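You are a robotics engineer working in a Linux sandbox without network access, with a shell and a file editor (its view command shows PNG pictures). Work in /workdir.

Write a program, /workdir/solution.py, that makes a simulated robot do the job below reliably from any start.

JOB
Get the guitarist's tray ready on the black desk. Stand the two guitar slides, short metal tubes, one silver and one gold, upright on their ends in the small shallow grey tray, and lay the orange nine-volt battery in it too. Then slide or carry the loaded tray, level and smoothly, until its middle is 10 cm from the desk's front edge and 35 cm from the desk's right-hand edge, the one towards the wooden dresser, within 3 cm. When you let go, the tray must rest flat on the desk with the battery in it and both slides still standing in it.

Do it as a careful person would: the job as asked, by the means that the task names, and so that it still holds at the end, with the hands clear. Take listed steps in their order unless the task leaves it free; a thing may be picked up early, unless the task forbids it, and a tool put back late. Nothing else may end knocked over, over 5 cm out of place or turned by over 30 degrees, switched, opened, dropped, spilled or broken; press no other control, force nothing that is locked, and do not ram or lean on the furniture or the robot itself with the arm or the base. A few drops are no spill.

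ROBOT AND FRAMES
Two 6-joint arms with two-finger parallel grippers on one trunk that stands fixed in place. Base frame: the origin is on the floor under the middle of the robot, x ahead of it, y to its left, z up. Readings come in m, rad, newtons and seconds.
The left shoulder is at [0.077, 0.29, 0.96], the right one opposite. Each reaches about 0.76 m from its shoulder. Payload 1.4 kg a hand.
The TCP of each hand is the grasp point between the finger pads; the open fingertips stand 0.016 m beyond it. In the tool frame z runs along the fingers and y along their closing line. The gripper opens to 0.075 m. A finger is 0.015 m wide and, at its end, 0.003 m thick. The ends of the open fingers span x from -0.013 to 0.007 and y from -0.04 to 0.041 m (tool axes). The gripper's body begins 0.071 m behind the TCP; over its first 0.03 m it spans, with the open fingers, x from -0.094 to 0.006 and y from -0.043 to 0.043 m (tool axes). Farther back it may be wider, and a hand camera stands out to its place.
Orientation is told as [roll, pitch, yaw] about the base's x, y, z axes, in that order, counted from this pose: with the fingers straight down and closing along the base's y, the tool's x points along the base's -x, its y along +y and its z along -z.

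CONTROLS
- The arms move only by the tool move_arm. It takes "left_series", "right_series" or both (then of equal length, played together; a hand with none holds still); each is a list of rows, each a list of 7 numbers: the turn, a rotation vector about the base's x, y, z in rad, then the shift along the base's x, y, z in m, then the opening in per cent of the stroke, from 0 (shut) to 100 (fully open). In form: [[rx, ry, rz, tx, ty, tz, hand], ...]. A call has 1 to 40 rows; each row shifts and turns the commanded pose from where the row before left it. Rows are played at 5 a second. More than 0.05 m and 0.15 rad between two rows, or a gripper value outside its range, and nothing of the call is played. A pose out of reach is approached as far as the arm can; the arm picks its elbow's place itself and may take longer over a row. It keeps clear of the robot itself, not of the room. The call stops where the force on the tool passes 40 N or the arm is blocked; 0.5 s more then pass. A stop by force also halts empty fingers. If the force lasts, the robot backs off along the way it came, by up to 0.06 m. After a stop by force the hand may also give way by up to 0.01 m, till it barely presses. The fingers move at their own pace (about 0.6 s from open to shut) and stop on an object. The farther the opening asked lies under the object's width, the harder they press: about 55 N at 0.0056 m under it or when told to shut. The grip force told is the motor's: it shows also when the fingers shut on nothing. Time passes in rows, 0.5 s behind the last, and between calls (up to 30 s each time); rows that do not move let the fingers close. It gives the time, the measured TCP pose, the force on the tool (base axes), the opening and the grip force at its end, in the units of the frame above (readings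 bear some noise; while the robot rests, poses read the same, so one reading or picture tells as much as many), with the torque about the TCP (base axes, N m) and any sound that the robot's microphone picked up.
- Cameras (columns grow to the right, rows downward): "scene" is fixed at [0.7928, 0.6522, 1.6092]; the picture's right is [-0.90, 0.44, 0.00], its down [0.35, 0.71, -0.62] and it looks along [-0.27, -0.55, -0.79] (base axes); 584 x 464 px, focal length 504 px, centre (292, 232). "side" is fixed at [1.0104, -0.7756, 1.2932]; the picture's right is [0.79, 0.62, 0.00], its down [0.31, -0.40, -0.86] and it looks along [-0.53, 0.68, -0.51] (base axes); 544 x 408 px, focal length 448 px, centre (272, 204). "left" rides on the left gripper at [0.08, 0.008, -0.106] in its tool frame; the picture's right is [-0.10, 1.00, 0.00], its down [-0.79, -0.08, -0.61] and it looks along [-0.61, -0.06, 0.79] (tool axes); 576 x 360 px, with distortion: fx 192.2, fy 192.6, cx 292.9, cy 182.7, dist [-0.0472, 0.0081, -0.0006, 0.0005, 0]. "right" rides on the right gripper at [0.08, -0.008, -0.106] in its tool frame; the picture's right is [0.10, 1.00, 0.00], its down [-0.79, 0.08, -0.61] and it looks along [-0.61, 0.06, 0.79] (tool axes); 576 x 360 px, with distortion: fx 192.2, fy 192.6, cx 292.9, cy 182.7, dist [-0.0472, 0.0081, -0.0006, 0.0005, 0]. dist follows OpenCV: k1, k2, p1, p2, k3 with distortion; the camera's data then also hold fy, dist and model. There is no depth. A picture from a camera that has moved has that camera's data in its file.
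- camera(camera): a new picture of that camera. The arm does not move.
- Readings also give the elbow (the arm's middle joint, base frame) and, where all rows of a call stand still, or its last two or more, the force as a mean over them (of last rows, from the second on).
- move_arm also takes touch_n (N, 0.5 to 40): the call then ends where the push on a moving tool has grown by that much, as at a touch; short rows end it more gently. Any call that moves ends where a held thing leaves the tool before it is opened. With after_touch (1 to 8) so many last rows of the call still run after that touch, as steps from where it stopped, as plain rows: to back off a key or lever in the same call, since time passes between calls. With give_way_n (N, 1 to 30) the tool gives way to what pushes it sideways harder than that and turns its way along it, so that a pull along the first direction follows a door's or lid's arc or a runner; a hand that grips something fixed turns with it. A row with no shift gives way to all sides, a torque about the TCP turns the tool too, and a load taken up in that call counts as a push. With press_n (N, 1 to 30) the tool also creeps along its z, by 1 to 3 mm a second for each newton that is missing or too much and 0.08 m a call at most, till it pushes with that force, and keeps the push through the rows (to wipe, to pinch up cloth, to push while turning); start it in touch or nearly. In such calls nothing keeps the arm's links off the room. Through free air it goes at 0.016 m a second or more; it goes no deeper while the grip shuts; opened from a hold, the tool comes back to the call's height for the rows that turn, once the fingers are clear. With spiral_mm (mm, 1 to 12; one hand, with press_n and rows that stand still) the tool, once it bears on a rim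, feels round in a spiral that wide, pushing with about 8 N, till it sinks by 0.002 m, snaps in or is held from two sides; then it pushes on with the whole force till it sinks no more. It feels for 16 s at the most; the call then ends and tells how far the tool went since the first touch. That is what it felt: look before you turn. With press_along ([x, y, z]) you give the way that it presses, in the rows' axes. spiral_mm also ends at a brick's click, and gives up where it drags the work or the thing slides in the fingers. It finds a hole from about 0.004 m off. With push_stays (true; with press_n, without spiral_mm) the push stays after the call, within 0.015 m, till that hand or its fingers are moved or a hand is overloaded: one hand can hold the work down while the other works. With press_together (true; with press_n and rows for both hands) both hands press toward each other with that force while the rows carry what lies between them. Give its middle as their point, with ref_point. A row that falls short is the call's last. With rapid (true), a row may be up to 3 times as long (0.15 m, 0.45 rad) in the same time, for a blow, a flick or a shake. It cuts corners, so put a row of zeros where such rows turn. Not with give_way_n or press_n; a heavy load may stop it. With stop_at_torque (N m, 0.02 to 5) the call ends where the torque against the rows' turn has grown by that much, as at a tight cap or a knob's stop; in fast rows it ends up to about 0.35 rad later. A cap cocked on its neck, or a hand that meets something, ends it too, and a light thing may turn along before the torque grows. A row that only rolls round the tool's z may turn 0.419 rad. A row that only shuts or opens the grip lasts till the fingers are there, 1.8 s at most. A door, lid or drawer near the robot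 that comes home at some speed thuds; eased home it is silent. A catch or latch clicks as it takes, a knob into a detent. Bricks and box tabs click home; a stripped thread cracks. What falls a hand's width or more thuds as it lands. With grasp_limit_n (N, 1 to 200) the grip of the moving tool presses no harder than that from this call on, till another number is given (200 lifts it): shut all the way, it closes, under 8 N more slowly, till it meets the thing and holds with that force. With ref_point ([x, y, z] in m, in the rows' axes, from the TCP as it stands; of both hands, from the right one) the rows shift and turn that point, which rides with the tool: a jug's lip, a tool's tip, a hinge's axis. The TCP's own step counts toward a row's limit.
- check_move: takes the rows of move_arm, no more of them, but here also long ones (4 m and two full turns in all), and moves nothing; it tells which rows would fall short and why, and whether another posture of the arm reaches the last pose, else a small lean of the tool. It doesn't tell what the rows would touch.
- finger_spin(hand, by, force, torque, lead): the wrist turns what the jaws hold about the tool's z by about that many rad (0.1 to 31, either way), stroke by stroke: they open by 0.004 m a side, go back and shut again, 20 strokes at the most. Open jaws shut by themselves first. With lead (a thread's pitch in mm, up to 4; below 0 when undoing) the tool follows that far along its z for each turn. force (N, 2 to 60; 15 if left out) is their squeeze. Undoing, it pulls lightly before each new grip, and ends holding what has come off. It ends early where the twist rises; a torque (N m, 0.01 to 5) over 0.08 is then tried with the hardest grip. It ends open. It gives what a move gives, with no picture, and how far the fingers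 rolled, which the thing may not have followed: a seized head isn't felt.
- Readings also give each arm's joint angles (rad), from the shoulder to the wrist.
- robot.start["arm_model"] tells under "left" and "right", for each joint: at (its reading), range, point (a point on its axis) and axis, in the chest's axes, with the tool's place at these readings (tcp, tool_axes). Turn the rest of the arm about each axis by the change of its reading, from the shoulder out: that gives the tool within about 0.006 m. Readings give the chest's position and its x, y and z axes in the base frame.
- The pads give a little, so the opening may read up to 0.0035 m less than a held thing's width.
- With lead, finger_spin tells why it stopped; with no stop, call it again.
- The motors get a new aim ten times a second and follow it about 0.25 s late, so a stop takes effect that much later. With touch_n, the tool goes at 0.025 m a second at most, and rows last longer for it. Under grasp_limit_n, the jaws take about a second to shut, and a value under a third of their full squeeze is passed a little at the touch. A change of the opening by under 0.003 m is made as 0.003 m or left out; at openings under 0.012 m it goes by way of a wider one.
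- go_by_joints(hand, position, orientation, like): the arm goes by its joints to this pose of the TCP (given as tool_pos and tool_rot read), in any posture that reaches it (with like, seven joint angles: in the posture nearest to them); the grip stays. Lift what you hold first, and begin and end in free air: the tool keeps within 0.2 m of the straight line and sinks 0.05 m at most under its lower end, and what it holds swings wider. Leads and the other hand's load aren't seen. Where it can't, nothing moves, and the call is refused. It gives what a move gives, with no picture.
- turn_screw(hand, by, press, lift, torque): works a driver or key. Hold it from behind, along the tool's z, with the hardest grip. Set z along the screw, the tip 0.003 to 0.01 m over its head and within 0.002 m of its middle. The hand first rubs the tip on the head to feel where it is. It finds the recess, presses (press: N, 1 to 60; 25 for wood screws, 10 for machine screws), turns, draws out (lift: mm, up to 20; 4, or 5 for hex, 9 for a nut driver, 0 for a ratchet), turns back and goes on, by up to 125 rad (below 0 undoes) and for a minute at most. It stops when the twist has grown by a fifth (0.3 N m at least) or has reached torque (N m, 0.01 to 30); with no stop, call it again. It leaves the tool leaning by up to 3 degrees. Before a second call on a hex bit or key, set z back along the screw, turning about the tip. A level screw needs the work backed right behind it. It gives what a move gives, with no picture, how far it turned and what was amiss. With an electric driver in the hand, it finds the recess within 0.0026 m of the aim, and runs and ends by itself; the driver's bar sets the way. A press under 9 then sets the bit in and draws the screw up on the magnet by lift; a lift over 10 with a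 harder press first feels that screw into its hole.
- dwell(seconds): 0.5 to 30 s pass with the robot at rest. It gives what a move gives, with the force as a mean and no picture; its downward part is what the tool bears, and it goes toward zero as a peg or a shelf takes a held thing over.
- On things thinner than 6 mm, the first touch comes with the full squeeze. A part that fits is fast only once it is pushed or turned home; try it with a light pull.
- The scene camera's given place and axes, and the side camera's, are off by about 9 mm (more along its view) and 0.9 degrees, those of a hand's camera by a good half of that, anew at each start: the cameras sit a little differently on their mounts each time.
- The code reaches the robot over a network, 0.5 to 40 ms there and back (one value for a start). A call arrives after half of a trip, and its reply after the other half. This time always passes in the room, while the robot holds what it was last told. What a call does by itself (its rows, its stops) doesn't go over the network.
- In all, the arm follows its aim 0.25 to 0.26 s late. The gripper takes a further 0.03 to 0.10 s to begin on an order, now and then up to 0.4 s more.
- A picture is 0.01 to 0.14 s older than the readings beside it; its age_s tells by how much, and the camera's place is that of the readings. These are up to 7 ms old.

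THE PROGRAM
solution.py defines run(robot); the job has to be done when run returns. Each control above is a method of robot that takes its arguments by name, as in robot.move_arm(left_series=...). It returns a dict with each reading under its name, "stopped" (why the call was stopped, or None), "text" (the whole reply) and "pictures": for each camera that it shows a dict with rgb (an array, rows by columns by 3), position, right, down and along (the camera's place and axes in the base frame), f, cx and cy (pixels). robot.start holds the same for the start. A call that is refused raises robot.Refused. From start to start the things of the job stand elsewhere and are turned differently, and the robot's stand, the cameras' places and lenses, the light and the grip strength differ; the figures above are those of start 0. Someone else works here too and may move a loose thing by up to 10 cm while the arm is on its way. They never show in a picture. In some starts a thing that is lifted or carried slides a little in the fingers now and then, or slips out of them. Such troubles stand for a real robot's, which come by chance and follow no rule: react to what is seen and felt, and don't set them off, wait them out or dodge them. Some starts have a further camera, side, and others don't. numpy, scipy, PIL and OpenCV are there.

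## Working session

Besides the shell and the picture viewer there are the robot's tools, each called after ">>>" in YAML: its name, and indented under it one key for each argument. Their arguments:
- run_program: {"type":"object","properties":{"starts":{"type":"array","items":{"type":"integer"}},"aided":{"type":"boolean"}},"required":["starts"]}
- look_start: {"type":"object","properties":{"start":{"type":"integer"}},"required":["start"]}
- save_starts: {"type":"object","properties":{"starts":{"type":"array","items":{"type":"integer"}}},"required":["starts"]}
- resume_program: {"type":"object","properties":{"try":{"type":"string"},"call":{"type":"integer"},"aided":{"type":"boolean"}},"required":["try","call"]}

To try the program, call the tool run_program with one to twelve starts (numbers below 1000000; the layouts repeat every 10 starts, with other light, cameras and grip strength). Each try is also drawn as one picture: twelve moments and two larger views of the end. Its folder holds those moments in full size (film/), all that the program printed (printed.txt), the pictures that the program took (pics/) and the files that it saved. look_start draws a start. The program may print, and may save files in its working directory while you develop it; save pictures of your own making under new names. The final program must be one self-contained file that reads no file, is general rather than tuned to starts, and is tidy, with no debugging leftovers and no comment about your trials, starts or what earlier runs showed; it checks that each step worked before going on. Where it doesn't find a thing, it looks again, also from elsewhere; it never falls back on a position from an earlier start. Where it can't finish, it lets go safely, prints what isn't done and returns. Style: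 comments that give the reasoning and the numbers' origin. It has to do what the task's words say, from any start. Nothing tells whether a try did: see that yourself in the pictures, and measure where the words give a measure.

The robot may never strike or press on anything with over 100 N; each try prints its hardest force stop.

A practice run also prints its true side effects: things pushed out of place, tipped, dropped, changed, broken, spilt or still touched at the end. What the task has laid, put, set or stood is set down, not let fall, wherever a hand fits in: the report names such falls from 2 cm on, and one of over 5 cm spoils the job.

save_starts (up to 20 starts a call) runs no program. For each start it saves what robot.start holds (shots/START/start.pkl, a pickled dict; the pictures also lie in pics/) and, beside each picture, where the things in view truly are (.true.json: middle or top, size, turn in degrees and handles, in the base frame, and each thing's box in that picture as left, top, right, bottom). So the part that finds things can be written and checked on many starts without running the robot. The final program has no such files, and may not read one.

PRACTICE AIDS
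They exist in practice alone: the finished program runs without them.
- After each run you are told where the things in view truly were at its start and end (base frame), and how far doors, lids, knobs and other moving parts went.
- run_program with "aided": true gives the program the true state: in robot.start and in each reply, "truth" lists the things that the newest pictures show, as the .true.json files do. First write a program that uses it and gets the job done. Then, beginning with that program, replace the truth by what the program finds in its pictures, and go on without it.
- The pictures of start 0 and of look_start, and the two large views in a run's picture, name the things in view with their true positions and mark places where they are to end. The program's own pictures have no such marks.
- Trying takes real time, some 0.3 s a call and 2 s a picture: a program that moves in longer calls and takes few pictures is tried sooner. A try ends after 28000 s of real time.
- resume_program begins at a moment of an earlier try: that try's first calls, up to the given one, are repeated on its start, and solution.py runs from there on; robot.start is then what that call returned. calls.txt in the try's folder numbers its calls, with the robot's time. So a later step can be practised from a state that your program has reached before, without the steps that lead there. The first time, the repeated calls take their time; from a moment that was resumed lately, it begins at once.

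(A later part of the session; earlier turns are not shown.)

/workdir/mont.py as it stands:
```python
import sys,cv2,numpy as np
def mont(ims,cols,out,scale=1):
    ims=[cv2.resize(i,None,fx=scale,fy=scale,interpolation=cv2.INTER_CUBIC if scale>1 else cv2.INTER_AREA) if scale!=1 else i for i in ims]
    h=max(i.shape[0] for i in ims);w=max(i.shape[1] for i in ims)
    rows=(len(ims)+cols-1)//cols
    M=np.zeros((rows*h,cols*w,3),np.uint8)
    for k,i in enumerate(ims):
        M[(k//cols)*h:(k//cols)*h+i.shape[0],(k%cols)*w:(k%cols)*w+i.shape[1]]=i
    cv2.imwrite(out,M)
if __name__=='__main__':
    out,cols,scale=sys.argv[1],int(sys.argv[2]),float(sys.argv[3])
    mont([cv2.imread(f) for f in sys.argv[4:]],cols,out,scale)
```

```bash
cd /workdir && cat parts/a_base.py parts/b_view.py parts/c_calib.py parts/d_arm.py
```

```text
from functools import cached_property

import cv2
import numpy as np
from scipy.ndimage import maximum_filter
from scipy.optimize import least_squares
from scipy.spatial.transform import Rotation

UP = np.array([0.0, 0.0, 1.0])
STROKE = 0.075                     # the gripper's full opening


class Trouble(Exception):
    """A step did not work; the message says what."""


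class Changed(Trouble):
    """A picture shows that things no longer stand as they did when the step was planned."""


# ---------------------------------------------------------------- poses (4 x 4)

def pose(position=(0, 0, 0), rotation=np.eye(3)):
    """One pose, or a stack of them where the arguments are stacks."""
    position, rotation = np.asarray(position, float), np.asarray(rotation)
    out = np.zeros(np.broadcast_shapes(position.shape[:-1], rotation.shape[:-2]) + (4, 4))
    out[..., :3, :3], out[..., :3, 3], out[..., 3, 3] = rotation, position, 1
    return out


def frame(position, axes):
    """A pose from its x, y and z axes, which may be rounded."""
    return pose(position, Rotation.from_matrix(np.transpose(axes)).as_matrix())


def turn(rotvec):
    return Rotation.from_rotvec(rotvec).as_matrix()


def turn_z(angle):
    return turn(np.multiply.outer(angle, UP))


def rotvec_between(start, end):
    return Rotation.from_matrix(end[:3, :3] @ start[:3, :3].T).as_rotvec()


def apply(poses, points):
    return points @ np.swapaxes(poses[..., :3, :3], -1, -2) + poses[..., None, :3, 3]


def shifted(frame, by):
    return pose(frame[..., :3, 3] + by, frame[..., :3, :3])


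def apart(a, b):
    return np.linalg.norm((a - b)[:3, 3])


def unit(v):
    return v / (np.linalg.norm(v, axis=-1, keepdims=True) + 1e-12)


def heading(frame):
    return np.arctan2(frame[1, 0], frame[0, 0])


def wrap(angle, period=2 * np.pi):
    return (angle + period / 2) % period - period / 2


FINGERS_DOWN = np.diag([-1.0, 1.0, -1.0])


def leaning(yaw, lean):
    """Tool axes with a level closing line and the fingers leaning out towards yaw."""
    return turn_z(yaw) @ turn(np.multiply.outer(lean, [0, -1, 0])) @ FINGERS_DOWN


def climb(score, start, spread, tries=250, rounds=10):
    """Maximise a vectorised score by the cross-entropy method: (best argument, its score)."""
    rng = np.random.default_rng(0)
    best, cover = np.array(start, float), np.diag(np.square(spread))
    for _ in range(rounds):
        batch = rng.multivariate_normal(best, cover, tries)
        batch[0] = best
        values = score(batch)
        order = np.argsort(-values)[:tries // 10]
        best, cover = batch[order[0]], 0.7 * np.cov(batch[order].T) + 0.15 * cover
    return best, values[order[0]]


# ---------------------------------------------------------------- pictures

def edge_field(channels):
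    """Edge direction (as a doubled angle) times edge strength over its surroundings.

    Dividing by the local strength plus the picture's grain makes a dark tube on the dark
    desk count like a bright one, whatever the camera's gain.
    """
    smooth = cv2.GaussianBlur(channels, (0, 0), 0.7)
    gx, gy = cv2.Sobel(smooth, -1, 1, 0), cv2.Sobel(smooth, -1, 0, 1)
    size = np.sqrt((gx * gx + gy * gy).sum(2))
    scale = size * (cv2.GaussianBlur(size, (0, 0), 2.5) + np.median(size)) + 1e-6
    return np.dstack([(gx * gx - gy * gy).sum(2) / scale, (2 * gx * gy).sum(2) / scale])


def sample(image, pixels):
    flat = pixels.reshape(-1, pixels.shape[-2], 2).astype(np.float32)
    parts = [cv2.remap(image, flat[i:i + 30000], None, cv2.INTER_LINEAR)
             for i in range(0, len(flat), 30000)]      # remap takes under 32767 rows
    return np.concatenate(parts).reshape(pixels.shape[:-1] + image.shape[2:])


class View:
    """A hand camera's picture with the arm's readings at that moment."""

    def __init__(self, arm, picture):
        self.arm, self.joints, self.width = arm, arm.joints, arm.width
        self.matrix = np.array([[picture["f"], 0, picture["cx"]],
                                [0, picture.get("fy", picture["f"]), picture["cy"]], [0, 0, 1]])
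        self.dist = np.array(picture.get("dist", np.zeros(5)), float)
        # The square root evens out the grain between dark and bright parts.
        self.colour = np.sqrt(picture["rgb"].astype(np.float32) + 4)
        self.edges = edge_field(self.colour)
        self.soft_edges = cv2.GaussianBlur(self.edges, (0, 0), 1.5)

    @cached_property
    def free(self):
        """1 where the picture shows the room, 0 where the gripper hides it."""
        mask = np.ones(self.edges.shape[:2], np.float32)
        for part in gripper_blocks(self.width):
            pixels = self.project(part, self.arm.mount)
            cv2.fillConvexPoly(mask, cv2.convexHull(pixels.round().astype(np.int32)), 0)
        mask[[0, -1]] = mask[:, [0, -1]] = 0
        return cv2.erode(mask, np.ones((5, 5)))

    @cached_property
    def tool(self):
        return self.arm.true_pose(self.joints)

    @cached_property
    def camera(self):
        return self.tool @ self.arm.mount

    def project(self, points, camera=None):
        camera = self.camera if camera is None else camera
        local = ((points - camera[:3, 3]) @ camera[:3, :3]).astype(np.float32)
        depth = np.maximum(local[..., 2], 1e-3)
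        x, y = local[..., 0] / depth, local[..., 1] / depth
        r = np.minimum(x * x + y * y, 5)        # the lens model folds back far outside the picture
        k1, k2, p1, p2, k3 = self.dist.tolist()
        gain = 1 + r * (k1 + r * (k2 + r * k3))
        (fx, _, cx), (_, fy, cy), _ = self.matrix.tolist()
        return np.stack([fx * (x * gain + 2 * p1 * x * y + p2 * (r + 2 * x * x)) + cx,
                         fy * (y * gain + p1 * (r + 2 * y * y) + 2 * p2 * x * y) + cy], -1)

    def rays(self, pixels):
        """Unit rays through these pixels, in the camera's axes."""
        flat = cv2.undistortPointsIter(np.array(pixels, float).reshape(-1, 1, 2), self.matrix,
                                       self.dist, None, None, (cv2.TERM_CRITERIA_COUNT, 20, 0))
        return unit(np.c_[flat[:, 0], np.ones(len(flat))])

    def edge_support(self, poses, outline, edges, camera=None):
        """For each pose and outline point: how well an edge runs along it."""
        points, tangents = outline
        pixels = self.project(apply(poses, points), camera)
        along = unit(self.project(apply(poses, points + 0.001 * tangents), camera) - pixels)
        field = sample(edges, pixels)
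        u, v = along[..., 0], along[..., 1]
        return (v * v - u * u) * field[..., 0] - 2 * u * v * field[..., 1]


# ---------------------------------------------------------------- outlines

def outline_of(curves):
    """Polylines as (points, unit tangents), one for each segment."""
    return (np.concatenate([(c[1:] + c[:-1]) / 2 for c in curves]),
            np.concatenate([unit(c[1:] - c[:-1]) for c in curves]))


def arc(radius, z, middle, half_angle, count):
    angles = middle + np.linspace(-half_angle, half_angle, count + 1)
    return np.c_[radius * np.cos(angles), radius * np.sin(angles), np.full(count + 1, z)]


def finger_outline(width):
    """The three long edges of each finger in the tool frame, traced from the hand camera."""
    inner = [(0.007, 0, 0.0085), (0.007, 0.003, -0.0455)]
    back = [(-0.0088, 0, 0.0105), (-0.043, 0.0025, -0.0265)]
    outer_tip = [(0.007, 0.0039, 0.0095), (0.007, 0.0057, -0.0055)]
    outer = [(0.007, 0.0057, -0.0055), (0.007, 0.0207, -0.0455)]
    return outline_of([(np.linspace(*ends, count) + [0, width / 2, 0]) * [1, side, 1]
                       for side in (-1, 1)
                       for ends, count in ((inner, 16), (back, 14), (outer_tip, 6), (outer, 16))])


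def gripper_blocks(width):
    """Corner points of convex blocks that cover the fingers and the body (tool frame)."""
    finger = np.array([(0.009, 0, 0.018), (-0.010, 0, 0.018), (0.009, 0.005, 0.018),
                       (0.009, 0.030, -0.060), (0.009, 0, -0.075), (-0.090, 0, -0.060),
                       (-0.090, 0.010, -0.075)]) + [0, width / 2, 0]
    body = np.array([(x, y, z) for x in (-0.09, 0.009) for y in (-0.052, 0.052)
                     for z in (-0.052, -0.11)])
    return finger, finger * [1, -1, 1], body


# ---------------------------------------------------------------- calibration

def fit_mount(arm, views):
    """Find where the camera sits relative to the fingers.

    The fingers keep their place in the picture while the room moves, so in the mean of the
    views' edge fields only they remain.
    """
    edges = np.mean([view.edges for view in views], 0)
    outline = finger_outline(views[0].width)

    def score(shifts, field):
        return views[0].edge_support(pose(-shifts), outline, field, arm.mount).mean(-1)

    blurred = cv2.GaussianBlur(edges, (0, 0), 2)
    shift, _ = climb(lambda s: score(s, blurred), np.zeros(3), [0.007] * 3, 3000, 5)
    shift, support = climb(lambda s: score(s, edges), shift, [0.002] * 3, 600)
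    arm.mount = shifted(arm.mount, shift)
    return support


def matched_rays(views):
    """Rays to the same spots of the room from pairs of views: (view, view, rays, rays)."""
    sift, found = cv2.SIFT_create(1000, contrastThreshold=0.015), []
    for view in views:
        grey = cv2.normalize(view.colour.mean(2), None, 0, 255, cv2.NORM_MINMAX, cv2.CV_8U)
        spots, looks = sift.detectAndCompute(grey, cv2.erode(view.free, np.ones((9, 9))).astype(np.uint8))
        found.append((view.rays([s.pt for s in spots]), np.sqrt(looks / looks.sum(1, keepdims=True))))
    pairs = []
    for i, (rays_i, looks_i) in enumerate(found):
        for j, (rays_j, looks_j) in enumerate(found[:i]):
            index = np.array([(a.queryIdx, a.trainIdx)
                              for a, b in cv2.BFMatcher().knnMatch(looks_i, looks_j, 2)
                              if a.distance < 0.8 * b.distance])
            if len(index) >= 15:
                pairs.append((i, j, rays_i[index[:, 0]], rays_j[index[:, 1]]))
    return pairs


def fit_joints(arm, views):
    """Find the joints' offsets and the camera's small turn on its mount.

    Two rays to one spot must lie in a plane with the line between the two cameras. The
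    offsets are those for which the matched rays of all pairs of views do.
    """
    pairs, mount = matched_rays(views), arm.mount
    # Expected sizes (rad): the wrist's three joints carry most of the stated 2 to 6 degrees.
    expected = np.array([0.01, 0.01, 0.01, 0.06, 0.06, 0.06, 0.008, 0.008, 0.008])
    first = np.concatenate([np.full(len(a), i) for i, _, a, _ in pairs])
    second = np.concatenate([np.full(len(a), j) for _, j, a, _ in pairs])
    rays = [np.concatenate([pair[k] for pair in pairs]) for k in (2, 3)]

    def misses(x):
        """How far each match is from its plane, in pixels."""
        arm.offsets, arm.mount = x[:6], pose(rotation=turn(x[6:])) @ mount
        cameras = np.array([arm.true_pose(view.joints) @ arm.mount for view in views])
        a, b = (np.einsum("nij,nj->ni", cameras[k, :3, :3], r) for k, r in zip((first, second), rays))
        base = unit(cameras[first, :3, 3] - cameras[second, :3, 3])
        across = np.cross(base, a), np.cross(base, b)
        scale = np.sqrt(sum((c * c).sum(1) for c in across))
        return views[0].matrix[0, 0] * (across[0] * b).sum(1) / scale

    x = np.zeros(9)
    for tolerance in (8, 4, 2, 1, 0.6, 0.6):       # px; false matches lose their weight step by step
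        weight = 1 / (1 + (misses(x) / tolerance) ** 2) / tolerance
        # The matches of a view share its errors, so they count far less than their number.
        x = least_squares(lambda x: np.r_[0.3 * weight * misses(x), x / expected], x,
                          x_scale=expected, max_nfev=4).x
    return (np.abs(misses(x)) < 1).sum()



def calibrate(arm, views):
    mount = arm.mount
    fingers, matches = fit_mount(arm, views), fit_joints(arm, views)
    log("calib", arm.side, "%.2f" % fingers, matches, np.degrees(arm.offsets).round(1))
    # Sound views give the fingers a support of 1 or more, and over 500 matches that agree.
    if fingers < 0.7 or matches < 150:
        arm.mount, arm.offsets = mount, np.zeros(6)
        raise Trouble(f"the {arm.side} camera's pictures do not fit together")


# ---------------------------------------------------------------- the arms

# How far each joint gives under the hand's weight, in rad for each metre of its lever.
GIVE = np.array([0, 0.017, -0.02, 0.15, 0.22, 0])
# Friction keeps each joint this far (rad) behind its aim on its way down and on its way up.
LAG = np.array([[-0.003, -0.017, -0.010, -0.006, -0.005, -0.004],
                [0.003, 0.012, 0.004, 0.004, 0.005, 0.004]])
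ROW_TIME = 0.2


class Arm:
    """One arm. `read` is the TCP's pose as the motors tell it, `tool` where it truly is."""

    def __init__(self, robot, side):
        self.robot, self.side, self.sign = robot, side, 1 if side == "left" else -1
        model, chest = robot.start["arm_model"][side], np.array(robot.start["chest position"])
        real = [i for i, axis in enumerate(model["axis"]) if np.any(axis)]
        self.home, self.limits, self.points, self.axes = (
            np.array(model[key], float)[real] for key in ("at", "range", "point", "axis"))
        self.points, self.axes = self.points + chest, unit(self.axes)
        self.home_tool = frame(model["tcp"] + chest, model["tool_axes"])
        self.offsets = np.zeros(6)
        self.take(robot.start)
        self.aim, self.opening = self.read, STROKE
        self.load, self.held_width = None, 0
        self.hold = None                 # the tool's pose in the load's frame
        self.ground = None               # the desk's height as this arm has lately seen it
        picture = robot.start["pictures"][side]
        self.mount = np.linalg.inv(self.read) @ frame(
            picture["position"], [picture[key] for key in ("right", "down", "along")])

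    def take(self, reply):
        """Keep the readings of a reply."""
        axes = Rotation.from_euler("xyz", reply[self.side + "_tool_rot"]).as_matrix() @ FINGERS_DOWN
        self.read = pose(reply[self.side + "_tool_pos"], axes)
        self.joints = self.solve([self.read])[0][0]      # steadier than the angles that are told
        self.width = reply[self.side + "_width"]

    def links(self, joints):
        """How each link has moved from its place in the arm's model."""
        out = [np.eye(4)]
        for rotation, point in zip(turn(self.axes * (joints - self.home)[:, None]), self.points):
            out.append(out[-1] @ pose(point - rotation @ point, rotation))
        return np.array(out[1:])

    def tool_at(self, joints):
        return self.links(joints)[-1] @ self.home_tool

    def sag(self, joints):
        links = self.links(joints)
        weight = apply(links[-1] @ self.home_tool, np.array([[-0.04, 0, -0.12]]))    # the gripper's middle
        levers = np.cross(weight - apply(links, self.points[:, None])[:, 0], -UP)
        return GIVE * np.einsum("ni,nij,nj->n", levers, links[:, :3, :3], self.axes)

    @property
    def drift(self):
        """The shift that the joints' offsets would give a hand pointing down, straight ahead.

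        The readings put the fingertips right to some millimetres there, so it is taken off.
        """
        ahead = self.home * [0, 1, 1, 1, 1, 0]
        return (self.tool_at(ahead + self.offsets) - self.tool_at(ahead))[:3, 3]

    def true_pose(self, joints):
        return shifted(self.tool_at(joints + self.offsets + self.sag(joints)), -self.drift)

    @property
    def tool(self):
        return self.true_pose(self.joints)

    def solve(self, tools):
        """Joint angles for a stack of poses, and how far (m) the arm is from being stretched.

        The first joint swings the arm's plane, the next three bend in it (points in the
        plane are complex numbers here) and the axes of the last two meet in the wrist.
        """
        def in_plane(points):
            return np.linalg.norm((points - self.points[0])[..., :2], axis=-1) + 1j * points[..., 2]

        wrist = self.points[5] + self.axes[5] * (self.axes[5] @ (self.points[4] - self.points[5]))
        upper, fore, hand = np.abs(np.diff(in_plane(np.array([*self.points[1:4], wrist]))))
        tools = np.concatenate([[self.home_tool], tools])
        wrists = apply(tools @ np.linalg.inv(self.home_tool), wrist[None])[:, 0]
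        swing = np.arctan2(*(wrists - self.points[0]).T[1::-1])
        m = turn_z(-swing) @ tools[:, :3, :3] @ FINGERS_DOWN
        pitch = np.arctan2(m[:, 0, 2], m[:, 2, 2])
        span = in_plane(wrists) + 1j * hand * np.exp(-1j * pitch) - in_plane(self.points[1])
        bend = np.arccos(np.clip((abs(span) ** 2 - upper ** 2 - fore ** 2) / (2 * upper * fore), -1, 0.98))
        lift = -np.angle(span * (upper + fore * np.exp(1j * bend)))
        angles = np.stack([swing * np.sign(self.axes[0, 2]), lift, bend, pitch - lift - bend,
                           -np.arcsin(m[:, 1, 2].clip(-1, 1)) * np.sign(self.axes[4, 0]),
                           np.arctan2(m[:, 1, 0], m[:, 1, 1]) * np.sign(self.axes[5, 2])], 1)
        return self.home + angles[1:] - angles[0], upper + fore - abs(span[1:])

    def reach(self, tools):
        """How much reach (m) is left at these true poses; a joint's limit counts 0.2 m a rad."""
        joints, slack = self.solve(shifted(tools, self.drift))
        joints = joints - self.offsets
        return np.minimum(slack, 0.2 * np.minimum(joints - self.limits[:, 0], self.limits[:, 1] - joints).min(1))

    def play(self, aims, **options):
        """Command these poses, one a row. Gives the reason if the call was stopped."""
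        rows = [[*rotvec_between(a, b), *(b - a)[:3, 3], 100 * self.opening / STROKE]
                for a, b in zip([self.aim, *aims], aims)]
        reply = self.robot.move_arm(**{self.side + "_series": np.array(rows).tolist()}, **options)
        self.take(reply)
        self.aim = self.read if reply["stopped"] else aims[-1]
        return reply["stopped"]

    def glide(self, goal, speed):
        """Move the true TCP along a straight line, easing in and out, and allow for the lag."""
        path = line(self.tool, goal, speed)
        joints = self.solve(shifted(path, self.drift))[0]
        joints -= [self.sag(q - self.offsets) for q in joints]
        joints += self.joints - joints[0]
        lag, aims = self.solve([self.aim])[0][0] - self.joints, []
        for before, after in zip(joints, joints[1:]):
            step = after - before
            missing = np.where(step > 0, LAG[1], LAG[0]) - lag
            # A joint that turns round needs its lag at once; a larger one fades slowly.
            lag = lag + missing * np.minimum(abs(step) / np.where(missing * step > 0, 0.005, 0.06), 1)
            aims.append(self.tool_at(np.clip(after + lag, *self.limits.T)))
        for first in range(0, len(aims), 40):
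            stopped = self.play(aims[first:first + 40])
            if stopped:
                raise Trouble(f"the {self.side} arm was stopped: {stopped}")

    def go(self, goal, speed=0.1, within=np.inf, tries=4):
        """Glide to a true pose and correct till it is that near. Gives what is left to go."""
        for _ in range(tries):
            self.glide(goal, speed)
            left = (goal - self.tool)[:3, 3]
            if np.linalg.norm(left) < within:
                break
        return left

    def set_opening(self, opening, **options):
        self.opening = float(np.clip(opening, 0, STROKE))
        self.play([self.aim], **options)

    def holds_load(self):
        """The pads give by up to 3.5 mm; fingers that are much closer than that are empty."""
        return self.load is not None and self.width > max(self.held_width - 0.006, 0.001)

    def look(self):
        return View(self, self.robot.camera(camera=self.side)["pictures"][self.side])


def line(start, goal, speed):
    """The poses of a straight move, one a row, from start to goal."""
    shift, rotvec = (goal - start)[:3, 3], rotvec_between(start, goal)
    # A turn of one rad takes as long as 0.35 m; at 0.1 m/s the rows stay within their limits.
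    length = max(np.linalg.norm(shift), 0.35 * np.linalg.norm(rotvec))
    share = (1 - np.cos(np.linspace(0, np.pi, int(length / speed / ROW_TIME) + 3)))[:, None] / 2
    return pose(start[:3, 3] + share * shift, turn(share * rotvec) @ start[:3, :3])
```

```bash
cd /workdir && cat parts/e_things.py parts/f_plan.py
```

```text
# ---------------------------------------------------------------- the things

def solid_distance(beyond):
    """Signed distance to a solid, from how far a point lies beyond each pair of its faces."""
    deepest = np.maximum.reduce(beyond)
    return np.sqrt(sum(np.maximum(b, 0) ** 2 for b in beyond)) + np.minimum(deepest, 0)


def by_fingertips(height, yaw, lean):
    """A tool pose with the fingers' ends on the z axis and their lowest corner at this height."""
    return pose((height + 0.008 * np.cos(lean) + 0.007 * np.sin(lean)) * UP, leaning(yaw, lean)) @ pose(-0.008 * UP)


class Thing:
    """A loose thing. Its frame has the origin in its middle, z up and x along its length."""

    pose = np.eye(4)
    lost = True          # it is not at its pose
    seen = False         # a picture has shown it at its pose since it was last handled
    passed_on = False

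    @property
    def place(self):
        return self.pose[:3, 3]

    def distance(self, points, at=None):
        at = self.pose if at is None else at
        local = (points - at[..., None, :3, 3]) @ at[..., :3, :3]
        return solid_distance(self.beyond(*np.abs(np.moveaxis(local, -1, 0))))

    def beyond(self, x, y, z):
        return [x - self.half[0], y - self.half[1], z - self.half[2]]

    def level(self, z=None):
        """Its pose without the tilt that a fit may have left, and at this height if given."""
        return pose([*self.place[:2], self.place[2] if z is None else z], turn_z(heading(self.pose)))

    @property
    def foot(self):
        """Points round its bottom edge."""
        points = self.outline(-UP)[0]
        return points[points[:, 2] < points[:, 2].min() + 0.001]


class Slide(Thing):
    name, half, bore = "slide", np.array([0.0125, 0.0125, 0.025]), 0.009
    yaws = [0]
    twins = np.radians(np.arange(-180, 180, 6))       # turned by these it looks the same

    def holds(self, lean):
        """Ways to hold it: (the tool's pose in its frame, its width between the fingers).

        Held above its middle it hangs straight, and the fingertips stay over the tray's rim.
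        """
        return [(pose(0.005 * UP, leaning(0.0, lean)) @ pose(-0.004 * UP), 2 * self.half[0])]

    def beyond(self, x, y, z):
        return [np.hypot(x, y) - self.half[0], z - self.half[2]]

    def outline(self, eye):
        """The edges that an eye at this place (in the thing's frame) sees."""
        radius, ends = self.half[0], (-self.half[2], self.half[2])
        facing = np.arctan2(eye[1], eye[0])
        seen = np.arccos(radius / max(np.hypot(*eye[:2]), 1.01 * radius))
        near = [arc(radius, z, facing, seen, 8) for z in ends]
        curves = [np.linspace(near[0][i], near[1][i], 11) for i in (0, -1)]
        for z, near_half in zip(ends, near):
            if eye[2] / z > 1.3:       # this end's face shows, with the bore in it
                curves += [arc(radius, z, facing, np.pi, 16), arc(self.bore, z, facing, np.pi, 14)]
            else:
                curves.append(near_half)
        return outline_of(curves)


class Battery(Thing):
    name, half = "battery", np.array([0.0222, 0.0128, 0.0083])
    yaws, twins = np.radians(np.arange(0, 180, 10)), np.array([0, np.pi])

    @property
    def foot(self):
        """The terminals stand 3.6 mm out of one end of the case, and it may be either."""
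        return super().foot * [1 + 0.0036 / self.half[0], 1, 1]

    def holds(self, lean):
        """Across its width or its length, with the fingertips 4 mm above its underside."""
        return [(by_fingertips(0.004 - self.half[2], yaw, lean), width)
                for yaw, width in ((0.0, 0.026), (np.pi / 2, 0.048))]

    def outline(self, eye):
        """The edges of the case that border on a face turned to the eye."""
        half, curves = self.half, []
        for axis in range(3):
            a, b = (axis + 1) % 3, (axis + 2) % 3
            for sign_a, sign_b in ((-1, -1), (-1, 1), (1, -1), (1, 1)):
                if sign_a * eye[a] > half[a] or sign_b * eye[b] > half[b]:
                    ends = np.tile(half, (2, 1))
                    ends[:, a] *= sign_a
                    ends[:, b] *= sign_b
                    ends[:, axis] = np.array([-1, 1]) * (half[axis] - 0.002)    # rounded corners
                    curves.append(np.linspace(*ends, int(half[axis] / 0.002)))
        return outline_of(curves)


class Tray(Thing):
    name, half, wall, floor = "tray", np.array([0.0625, 0.0375, 0.007]), 0.0026, 0.004
    yaws = np.radians(np.arange(0, 180, 5))
    pose = pose(rotation=turn_z(np.pi / 2))        # its x is kept running to the robot's left

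    def covers(self, points):
        return (abs((points - self.place) @ self.pose[:3, :2]) < self.half[:2]).all(-1)

    def beyond(self, x, y, z):
        """Of the walls alone."""
        from_wall = np.maximum(x - self.half[0], y - self.half[1]) + self.wall / 2
        return [np.abs(from_wall) - self.wall / 2, z - self.half[2]]

    def outline(self, eye):
        """Each wall's two rim edges, and its foot on the side that is turned to the eye."""
        half, curves = self.half, []
        for axis, sign in ((0, -1), (0, 1), (1, -1), (1, 1)):
            outside = sign * eye[axis] > half[axis]
            foot = (0, -half[2]) if outside else (self.wall, self.floor - half[2])
            rim = half[2] - 0.0004       # the rim's edges are rounded
            for inset, z in ((0.0004, rim), (self.wall - 0.0004, rim), foot):
                ends = np.full((2, 3), z)
                ends[:, axis] = sign * (half[axis] - inset)
                ends[:, 1 - axis] = np.array([-1, 1]) * (half[1 - axis] - 0.007)
                curves.append(np.linspace(*ends, 11))
        return outline_of(curves)


# ---------------------------------------------------------------- finding things

CELL = 0.002
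GRID = np.stack(np.meshgrid(np.arange(0.30, 0.76, CELL), np.arange(-0.85, 0.50, CELL)), -1)


def edge_map(views, height):
    """The views' edges laid on a level plane: only those at this height fall together."""
    points = np.dstack([GRID, np.full(GRID.shape[:2], height)])
    total, weights = 0, 0.3          # one far view alone does not count in full
    for view in views:
        pixels = view.project(points)
        # Beyond 0.25 m a pixel covers more than a cell.
        near = np.minimum(0.25 / np.linalg.norm(points - view.camera[:3, 3], axis=2), 1) ** 2
        weight = (cv2.erode(sample(view.free, pixels), np.ones((3, 3))) * near)[..., None]
        total, weights = total + weight * edge_field(sample(view.colour, pixels)), weights + weight
    return (total / weights).astype(np.float32)


def shape_matches(edges, outline, yaws):
    """For each cell of an edge map: how well a flat outline fits there, and at which yaw."""
    reach = int(np.linalg.norm(outline[0][:, :2], axis=1).max() / CELL) + 2
    scores = []
    for rotation in turn_z(np.array(yaws, float)):
        cells = ((outline[0] @ rotation.T)[:, :2] / CELL).round().astype(int) + reach
        u, v, _ = (outline[1] @ rotation.T).T
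        kernels = np.zeros((2, 2 * reach + 1, 2 * reach + 1), np.float32)
        for kernel, values in zip(kernels, (v * v - u * u, -2 * u * v)):
            np.add.at(kernel, (cells[:, 1], cells[:, 0]), values / len(cells))
        scores.append(sum(cv2.filter2D(edges[..., k], -1, kernels[k], borderType=cv2.BORDER_CONSTANT)
                          for k in (0, 1)))
    return np.max(scores, 0), np.array(yaws)[np.argmax(scores, 0)]


def candidates(thing, views, ground, allowed, count):
    """The poses on this ground at which the thing's top fits best, with their scores."""
    points, tangents = thing.outline(UP)
    top = points[:, 2] > thing.half[2] - 0.001
    edges = edge_map(views, ground + 2 * thing.half[2])
    score, yaw = shape_matches(edges, (points[top], tangents[top]), thing.yaws)
    score = score * allowed
    peaks = np.argsort(-(score * (score == maximum_filter(score, 7))).ravel())[:count]
    return [(pose([*GRID.reshape(-1, 2)[i], ground + thing.half[2]], turn_z(yaw.flat[i])), score.flat[i])
            for i in peaks]


def in_sight(thing, at, view, others):
    """The thing's outline at this pose, and for each point 1 if nothing hides it from the view."""
    eye = view.camera[:3, 3]
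    outline = thing.outline(apply(np.linalg.inv(at), eye[None])[0])
    points = apply(at, outline[0])
    rays = points + unit(eye - points) * np.arange(0.002, 0.09, 0.002)[:, None, None]
    clear = np.ones(len(points), bool)
    for other in others:
        clear &= other.distance(rays).min(0) > 0.0015       # its edges must not pass for the thing's
    return outline, clear * sample(view.free, view.project(points[None]))[0]


def fit(thing, views, guess, others, shift=(0.004, 0.004, 0.002), spin=(0, 0, 0.05)):
    """Lay the thing's outline on the views' edges: (pose, support, share of it in sight).

    shift (m) and spin (rad) tell how far off the guess may be, along and about the hand's
    heading, its closing line and the vertical.
    """
    axes = turn_z(heading(views[0].tool))
    shifts, spins = (axes * shift).T, (axes * spin).T * [1, 1, len(thing.yaws) > 1]

    def moved(x):
        return pose(guess[:3, 3] + x[..., :3] @ shifts, turn(x[..., 3:] @ spins) @ guess[:3, :3])

    x = np.zeros(6)
    for field, step, tries, rounds in (("soft_edges", 1, 600, 4), ("edges", 0.4, 300, 8)):
        seen = [(view, *in_sight(thing, moved(x), view, others)) for view in views]
        total = sum(weight.sum() for _, _, weight in seen) + 1e-6

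        def support(batch):
            return sum(view.edge_support(moved(batch), outline, getattr(view, field)) @ weight
                       for view, outline, weight in seen) / total

        x, _ = climb(lambda batch: support(batch) - 0.01 * (batch ** 2).sum(1), x, [step] * 6, tries, rounds)
    return moved(x), support(x[None])[0], max(weight.mean() for _, _, weight in seen)


def desk_corner(views, height, limit):
    """The desk's front right corner: a frame with x away from the robot and y to the left.

    The corner lies nearer than limit and to its right. The board's underside
    and the apron show as more lines in front of the top edge, so the outline also asks
    for no such lines just behind it, nor beyond the corner (by tangents across them).
    """
    along = np.linspace(0.006, 0.16, 60)[:, None]
    x, y, _ = np.eye(3)
    points = np.concatenate([along * x, along[::2] * y, along[::4] * y + 0.008 * x, -along[:30:2] * y])
    tangents = np.repeat([x, y, x, x], [60, 30, 15, 15], axis=0)
    score, yaw = shape_matches(edge_map(views, height), (points, tangents), np.radians(np.arange(-12, 13)))
    best = np.argmax(score * (GRID < limit[:2]).all(2))
    return pose([*GRID.reshape(-1, 2)[best], height], turn_z(yaw.flat[best])), score.flat[best]


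# ---------------------------------------------------------------- planning

GAP = 0.005            # between an open finger and what it lets go of
ENOUGH = 0.008         # clearance beyond this is no better: the eye and the arm err by 2 to 3 mm
CARRY = 0.022          # a load travels this high: over the tray's rim, yet with little way to fall
# The arms reach the desk only with the fingers leaning out. Past 48 degrees the camera gets too low.
LEANS = np.radians(np.arange(8, 49, 5))
TURNS = np.radians(np.arange(-180, 180, 6))
# In the tray's frame: the first slide goes to the back of the right end and the second before
# it, so that no hand has to reach over one and the left half stays free for the battery.
SLIDE_SPOTS = np.array([[-0.039, -0.013], [-0.022, 0.014]])

# A ball of 2 cm radius round the hand camera (tool frame).
CAMERA = np.array([0.085, 0, -0.112]) + 0.02 * unit(np.argwhere(np.ones((3, 3, 3))) - 1.0)


def gripper_points(width):
    """Points on the fingers, on the underside of the body and on the camera (tool frame)."""
    z = np.array([0.016, 0.010, 0.004, -0.003, -0.010, -0.018, -0.027, -0.036, -0.046, -0.058, -0.071])
    # A finger is a wedge with a straight, thick edge on the camera's side and a thin, slanting one.
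    thick = np.interp(-z, [-0.010, 0.005, 0.046], [0.004, 0.006, 0.021])
    far = -0.013 - 0.93 * (0.016 - z)
    finger = np.concatenate([np.c_[0.007 + (far - 0.007) * share, width / 2 + thick * out, z]
                             for share, out in ((0, 0), (0, 1), (0.3, 0.85), (0.65, 0.6), (1, 0.5))])
    body = [(0.009, y, z) for y in np.linspace(-0.052, 0.052, 8) for z in (-0.055, -0.075, -0.1)]
    return np.concatenate([finger, finger * [1, -1, 1], body, CAMERA])


def above(tool):
    """The pose straight over a grip, with the fingertips clear of a standing slide's top."""
    return shifted(tool, 0.042 * UP)


def hover(tool):
    """The pose from which the hand travels: higher still, and drawn back to stay in reach."""
    back = unit(tool[..., :3, 0] * [1, 1, 0])
    return shifted(tool, 0.1 * UP + 0.045 * back)


class Planner:
    """Rates poses of the hand by their clearance (m), less a little for awkward postures."""

    def __init__(self, desk, tray, things):
        self.desk, self.tray, self.things = desk, tray, things

    def clearance(self, tools, width, obstacles):
        points = apply(tools, gripper_points(width))
        camera = apply(np.linalg.inv(self.desk), points[:, -len(CAMERA):])
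        gaps = [np.maximum(camera[..., 2], -camera[..., 0])] + [o.distance(points) for o in obstacles]
        return np.min([gap.min(1) for gap in gaps], 0)

    def rate(self, arm, tools, width, obstacles, limit=ENOUGH):
        """limit is a clearance that the pose cannot exceed anyway. Out of reach rates -1."""
        reach = np.min([arm.reach(t) for t in (tools, above(tools), hover(tools))], 0)
        limit = np.broadcast_to(limit, len(tools))
        # Within 12 mm of full stretch the elbow swings wildly for small moves.
        good = (reach > 0.012) & (limit > 0)
        score = np.full(len(tools), -1.0)
        if good.any():
            wrist = arm.solve(tools[good])[0][:, 4] - np.pi / 2
            score[good] = (np.minimum(self.clearance(tools[good], width, obstacles), limit[good])
                           - 0.1 * np.maximum(0.03 - reach[good], 0) - 0.003 * wrist ** 2)
        return score

    def others(self, thing):
        return [other for other in self.things if other is not thing]

    def pick(self, arm, thing, hold, width):
        """The best way to take the thing with this hold: (score, tool pose)."""
        tools = thing.level() @ pose(rotation=turn_z(thing.twins)) @ hold
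        score = self.rate(arm, tools, width + 2 * GAP, self.others(thing))
        return score.max(), tools[score.argmax()]

    def put(self, arm, thing, hold, width):
        """The best place in the tray for a thing held so: (score, its pose in the tray's frame).

        The left end keeps room for a finger, as the tray is taken there.
        """
        tray = self.tray
        x, y = np.meshgrid(np.arange(-0.042, 0.043, 0.003), np.arange(-0.018, 0.019, 0.003))
        spots = np.c_[x.ravel(), y.ravel(), np.full(x.size, tray.floor - tray.half[2] + thing.half[2])]
        turns = self.usable_turns(arm, tray.level(), hold)
        goals = pose(spots[:, None], turn_z(turns)).reshape(-1, 4, 4)
        foot = apply(goals, thing.foot)
        inside = tray.half[:2] - tray.wall
        gaps = [inside[0] + foot[..., 0], inside[0] - 0.007 - foot[..., 0], inside[1] - abs(foot[..., 1])]
        gaps += [other.distance(apply(tray.level(), foot + 0.005 * UP))
                 for other in self.others(thing) if other is not tray]
        limit = np.min([gap.min(1) for gap in gaps], 0).clip(None, ENOUGH)
        score = self.rate(arm, tray.level() @ goals @ hold, width + 2 * GAP, self.others(thing),
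                          np.where(limit > 0.6 * limit.max(), limit, 0))
        if isinstance(thing, Slide):
            taken = sum(isinstance(other, Slide) and tray.covers(other.place) for other in self.others(thing))
            score -= 0.15 * np.linalg.norm(goals[:, :2, 3] - SLIDE_SPOTS[taken], axis=1)
        return score.max(), goals[score.argmax()]

    def usable_turns(self, arm, ground, hold):
        """The turns of a held thing at which the fingers point roughly away from the shoulder."""
        away = np.arctan2(*(ground[:2, 3] - arm.points[0, :2])[::-1])
        pointing = heading(ground @ hold) + np.pi + TURNS
        return TURNS[abs(wrap(pointing - away)) < np.radians(50)]

    def park(self, arm, thing, hold, width, near):
        """A free place on the desk, as close to `near` as may be: (score, the thing's pose there)."""
        x, y = np.meshgrid(np.arange(0.05, 0.131, 0.02), np.arange(-0.4, 0.401, 0.02))
        along = apply(np.linalg.inv(self.desk), thing.place[None])[0, 1]
        spots = np.c_[x.ravel(), y.ravel() + along, np.full(x.size, thing.half[2])]
        goals = self.desk @ pose(spots[:, None], turn_z(TURNS[::2])).reshape(-1, 4, 4)
        foot = apply(goals, thing.foot + 0.005 * UP)
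        limit = np.min([other.distance(foot).min(1) for other in self.others(thing)], 0) - 0.025
        limit[self.tray.covers(goals[:, :3, 3])] = 0
        score = self.rate(arm, goals @ hold, width + 2 * GAP, self.others(thing), limit.clip(None, ENOUGH))
        score -= 0.03 * np.linalg.norm(goals[:, :2, 3] - near[:2], axis=1)
        return score.max(), goals[score.argmax()]

    def transfer(self, arms, thing):
        """The arm, hold and width with which to fetch the thing, and the arm to pass it on to.

        A thing keeps upright only if the hand leans alike where it is taken and where it is put.
        """
        options = [(arm, hold, width, lean) for arm in arms for lean in LEANS for hold, width in thing.holds(lean)]
        # Less lean gives a better view and more room under the hand.
        picks, puts = (np.array([step(arm, thing, hold, width)[0] - 0.004 * lean
                                 for arm, hold, width, lean in options]) for step in (self.pick, self.put))
        direct = np.minimum(picks, puts)
        putter = options[puts.argmax()][0]
        log("transfer", thing.name, "direct %.1f pick %.1f put %.1f" % (1e3 * direct.max(), 1e3 * picks.max(), 1e3 * puts.max()), putter.side)
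        if direct.max() > min(-0.003 if thing.passed_on else 0.001, puts.max() - 0.003):
            return *options[direct.argmax()][:3], None
        if min(picks.max(), puts.max()) < -0.005:
            raise Trouble(f"there is no room or reach to get the {thing.name} into the tray")
        parks = [min(pick, self.park(arm, thing, hold, width, putter.points[0])[0]) if pick > -0.005 else -1
                 for pick, (arm, hold, width, _) in zip(picks, options)]
        return *options[np.argmax(parks)][:3], putter

    def route(self, arm, goal):
        """Where the hand stops on its way to bring the load over this goal.

        The way is straight if that is clear, else round or over what stands in it.
        """
        thing, others = arm.load, self.others(arm.load)
        end = shifted(goal @ arm.hold, CARRY * UP)
        start = shifted(arm.tool, max(end[2, 3] - arm.tool[2, 3], 0) * UP)

        def foot_gaps(path, sunk):
            foot = apply(path @ np.linalg.inv(arm.hold), thing.foot) - sunk * UP
            return np.min([other.distance(foot).min(1) for other in others], 0)

        def is_clear(corners):
            path = np.concatenate([line(a, b, 0.03) for a, b in zip(corners, corners[1:])])
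            gaps = np.minimum(self.clearance(path, arm.held_width, others), foot_gaps(path, 0))
            return gaps.min() > min(0.005, gaps[0] - 0.001, gaps[-1] - 0.001)

        middle, aside = line(start, end, np.inf)[1], np.cross(UP, unit((end - start)[:3, 3]))
        level = [[start, end]] + [[start, shifted(middle, side * aside), end] for side in (0.03, -0.03, 0.06, -0.06)]
        over = [shifted(at, (end[2, 3] + 0.037 - at[2, 3]) * UP) for at in (start, end)]
        corners = next(filter(is_clear, level), [start, *over, end])
        # A load that has slid down would ram the tray, so the hand stops to look at it before it
        # comes over anything, and every 3 cm while it is there.
        stops = [start] if apart(start, arm.tool) > 0.003 else []
        for a, b in zip(corners, corners[1:]):
            path, last = line(a, b, 0.02), a
            for at, gap in zip(path, foot_gaps(path, 0.018)):
                if gap < 0.005 and min(apart(at, last), 2 * apart(at, b)) > 0.03:
                    stops.append(last := at)
            stops.append(b)
        return stops

    def pinch(self, arms, shift):
        """How to take the tray by a wall and move it by shift: (arm, hold, share of the way)."""
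        tray, options = self.tray, []
        middle = tray.half - tray.wall / 2
        spots = ([(side * middle[0], along, np.pi / 2) for side in (-1, 1) for along in np.linspace(-0.016, 0.016, 5)]
                 + [(along, side * middle[1], 0) for side in (-1, 1) for along in np.linspace(-0.04, 0.04, 5)])
        # The fingertips end 3 mm over the floor, so they have 7 mm of the wall between them.
        holds, leans = map(np.array, zip(*[
            (shifted(by_fingertips(tray.floor + 0.003 - tray.half[2], yaw + flip, lean), [x, y, 0]), lean)
            for x, y, yaw in spots for flip in (0, np.pi) for lean in LEANS]))
        tools, width = tray.level() @ holds, tray.wall + 2 * GAP
        # The wall between the fingers is GAP away by design, which is not to count against a pose.
        limit = (self.clearance(tools, width, [tray]) + ENOUGH - GAP).clip(None, ENOUGH)
        for arm in arms:
            first = self.rate(arm, tools, width, self.others(tray), limit)
            for share in (1, 0.7, 0.4):
                score = np.minimum(first, self.rate(arm, shifted(tools, share * shift), width, [])) - 0.002 * leans
                options.append((score.max() - 0.01 * (1 - share), arm, holds[score.argmax()], share))
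        score, *best = max(options, key=lambda option: option[0])
        log("pinch", [(a.side, s, round(1e3 * float(v), 1)) for v, a, _, s in options])
        if score < -0.008:
            raise Trouble("there is no room or reach to take the tray")
        return best
```

```bash
cd /workdir && cat devlog.py ev.py build.sh show.py; python3 ev.py 011
```

```text
# ---- development wrapper (not part of the final program) ----
import pickle as _pickle, time as _time
_S = {'truth': [], 'clock': 0, 'n': 0, 'out': [], 'looks': []}
_K = {'slide': 'guitar slide', 'tray': 'cell tray', 'battery': 'nine volt battery'}
def _show(a):
    if isinstance(a, Thing):
        if a.pose is None: return a.name + ':none'
        s = '%s%s(%.0f %.0f %.0f|%.0f)' % (a.name, '?' * a.lost, *(1e3 * a.place), np.degrees(heading(a.pose)))
        T = [t for t in _S['truth'] or [] if t['name'] == _K[a.name]]
        if T:
            t = min(T, key=lambda t: np.linalg.norm(t['centre'] - a.place))
            s += ' err(%.0f %.0f %.0f) tilt %s' % (*(1e3 * (a.place - t['centre'])), t.get('tilt'))
        return s
    return str(a)
def log(*a):
    if len(a) == 1 and isinstance(a[0], Job): _S['job'] = a[0]; return
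    _S['out'].append(' '.join(['[%d %.0fs]' % (_S['n'], _S['clock']), *map(_show, a)]))
def print(*a):
    import builtins; builtins.print(*a); log('PRINT', *a)
_look = Job.look
def _look2(self, arm):
    try: return _look(self, arm)
    finally: _S['looks'].append((_S['n'], arm.side, [(t.name, t.pose, t.lost) for t in self.things]))
Job.look = _look2
class _Spy:
    def __init__(s, robot):
        s._r = robot; s.start = robot.start; s.Refused = robot.Refused; s.log = []
    def __getattr__(s, name):
        def call(**k):
            r = getattr(s._r, name)(**k); s.log.append((name, k, r)); _S['n'] += 1
            _S['clock'] = r.get('clock', _S['clock'])
            if r.get('truth'): _S['truth'] = r['truth']
            return r
        return call
_run = run
def run(robot):
    spy = _Spy(robot); t = _time.process_time()
    try:
        _run(spy)
    finally:
        print('cpu', round(_time.process_time() - t, 1))
        _pickle.dump((dict(robot.start), spy.log), open('log.pkl', 'wb'))
        _pickle.dump({a.side: (a.mount, a.offsets) for a in _S['job'].arms}, open('cal.pkl', 'wb'))
        _pickle.dump(_S['looks'], open('looks.pkl', 'wb')); open('dev.txt', 'w').write('\n'.join(_S['out']) + '\n')
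# events of runs: stops, prints, true slips, true moves of things not held, final offsets
from scipy.optimize import linear_sum_assignment as lsa
import pickle, sys, glob, numpy as np
from scipy.spatial.transform import Rotation as R
NAMES=('guitar slide','nine volt battery','cell tray')
for d in [d for a in sys.argv[1:] for d in sorted(glob.glob(f'runs/{a}*'))]:
    start, log = pickle.load(open(d+'/log.pkl','rb')); out=[]
    T=[dict(t,centre=np.array(t['centre'])) for t in start.get('truth') or [] if t['name'] in NAMES]; held=None; ref={}
    ref=[t['centre'] for t in T]; h=None
    for n,(name,k,r) in enumerate(log,1):
        if r.get('stopped'): out.append(f"{n} STOP {r['stopped'][:70]}")
        if name=='camera': continue
        side='left' if 'left_series' in k else 'right'; p=np.array(r[side+'_tool_pos'])
        N=[dict(t,centre=np.array(t['centre'])) for t in r.get('truth') or [] if t['name'] in NAMES]
        if N:
            C=np.array([[np.linalg.norm(o['centre']-t['centre'])**.5+9*(o['name']!=t['name']) for o in T] for t in N]).reshape(len(N),-1)
            if held is not None: C[:,held]=[np.linalg.norm(p-t['centre'])**.5*.5+9*(T[held]['name']!=t['name']) for t in N]
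            I,J=lsa(C); done=set()
            for i,j in zip(I,J):
                if C[i,j]<5: T[j].update(N[i]); done.add(i)
            for i in set(range(len(N)))-done: T.append(N[i]); ref.append(N[i]['centre'])
        if not T: continue
        if 'grasp_limit_n' in k:
            held=min([i for i,t in enumerate(T) if (t['name']=='cell tray')==(r[side+'_width']<.006)],key=lambda i:np.linalg.norm(T[i]['centre']-p)); h=(T[held]['centre']-p)[2]
        elif held is not None and k[side+'_series'][-1][6]>0: ref=[t['centre'] for t in T]; held=None
        elif held is not None:
            e=(T[held]['centre']-p)[2]-h
            if abs(e)>.007 or T[held]['tilt']>6: out.append(f"{n} held {T[held]['name'][-7:]} dz {1e3*e:.0f} tilt {T[held]['tilt']} z {T[held]['centre'][2]} w {1e3*r[side+'_width']:.1f}"); h+=e
        if held is not None and T[held]['name']=='cell tray': continue
        for i,t in enumerate(T):
            if i!=held and np.linalg.norm(t['centre']-ref[i])>.004: out.append(f"{n} moved {t['name'][-7:]} {(1e3*(t['centre']-ref[i])).round()} tilt {t['tilt']}"); ref[i]=t['centre']
    out+=[l.strip().replace('PRINT','>') for l in open(d+'/dev.txt') if 'PRINT' in l and 'cpu' not in l and 'Done' not in l]
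    print(d[5:],len(log),'; '.join(out))
#!/bin/bash
# dev build: parts + devlog ; "final": strips log( lines
cd /workdir
if [ "$1" = final ]; then cat parts/*.py | grep -v '^\s*log(' > solution.py; else cat parts/*.py devlog.py > solution.py; fi
python3 -m py_compile solution.py && wc -l solution.py
# python3 show.py RUN n1 n2 ... : looks with fitted outlines (green) and truth (red)
from tv import *
from viz import overlay
from mont import mont
d=glob.glob(f'runs/{sys.argv[1]}*')[0]; arms,V,S=load(d+'/log.pkl'); L={n:t for n,_,t in pickle.load(open(d+'/looks.pkl','rb'))}
views={v.n:v for h in V for v in V[h]}; K={'slide':Slide,'tray':Tray,'battery':Battery}; ims=[]
ns=[n for a in sys.argv[2:] for n in ([int(a)] if ':' not in a else [n for n in sorted(views) if int(a.split(':')[0])<=n<=int(a.split(':')[1])])]
for n in ns:
    v=views[n]; items=[(K[k](),p,(0,0,255) if lost else (0,255,0)) for k,p,lost in L.get(n,[]) if p is not None]
    im=overlay(v,items,2,box=(290,135),size=(310,210)); cv2.putText(im,str(n),(5,20),0,.7,(0,255,255),2); ims.append(im)
mont(ims,3,'tmp/m.png')
011_start10 195 
011_start12 168 
011_start13 145 
011_start15 151 
011_start16 142 
011_start17 157 103 moved battery [ 39. -72.   0.] tilt 0; [104 161s] > the battery has moved
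011_start18 150 112 held battery dz -9 tilt 3 z 0.791 w 25.1
011_start19 180 106 STOP stopped in row 5 (left hand): the held thing left the tool; the comman; 106 held battery dz -34 tilt 0 z 0.768 w 0.0; 107 held battery dz -44 tilt 0 z 0.768 w 0.0; 108 held battery dz -58 tilt 0 z 0.768 w 0.0; [106 161s] > the left arm was stopped: stopped in row 5 (left hand): the held thing left the tool; the commanded pose is now the measured one
```

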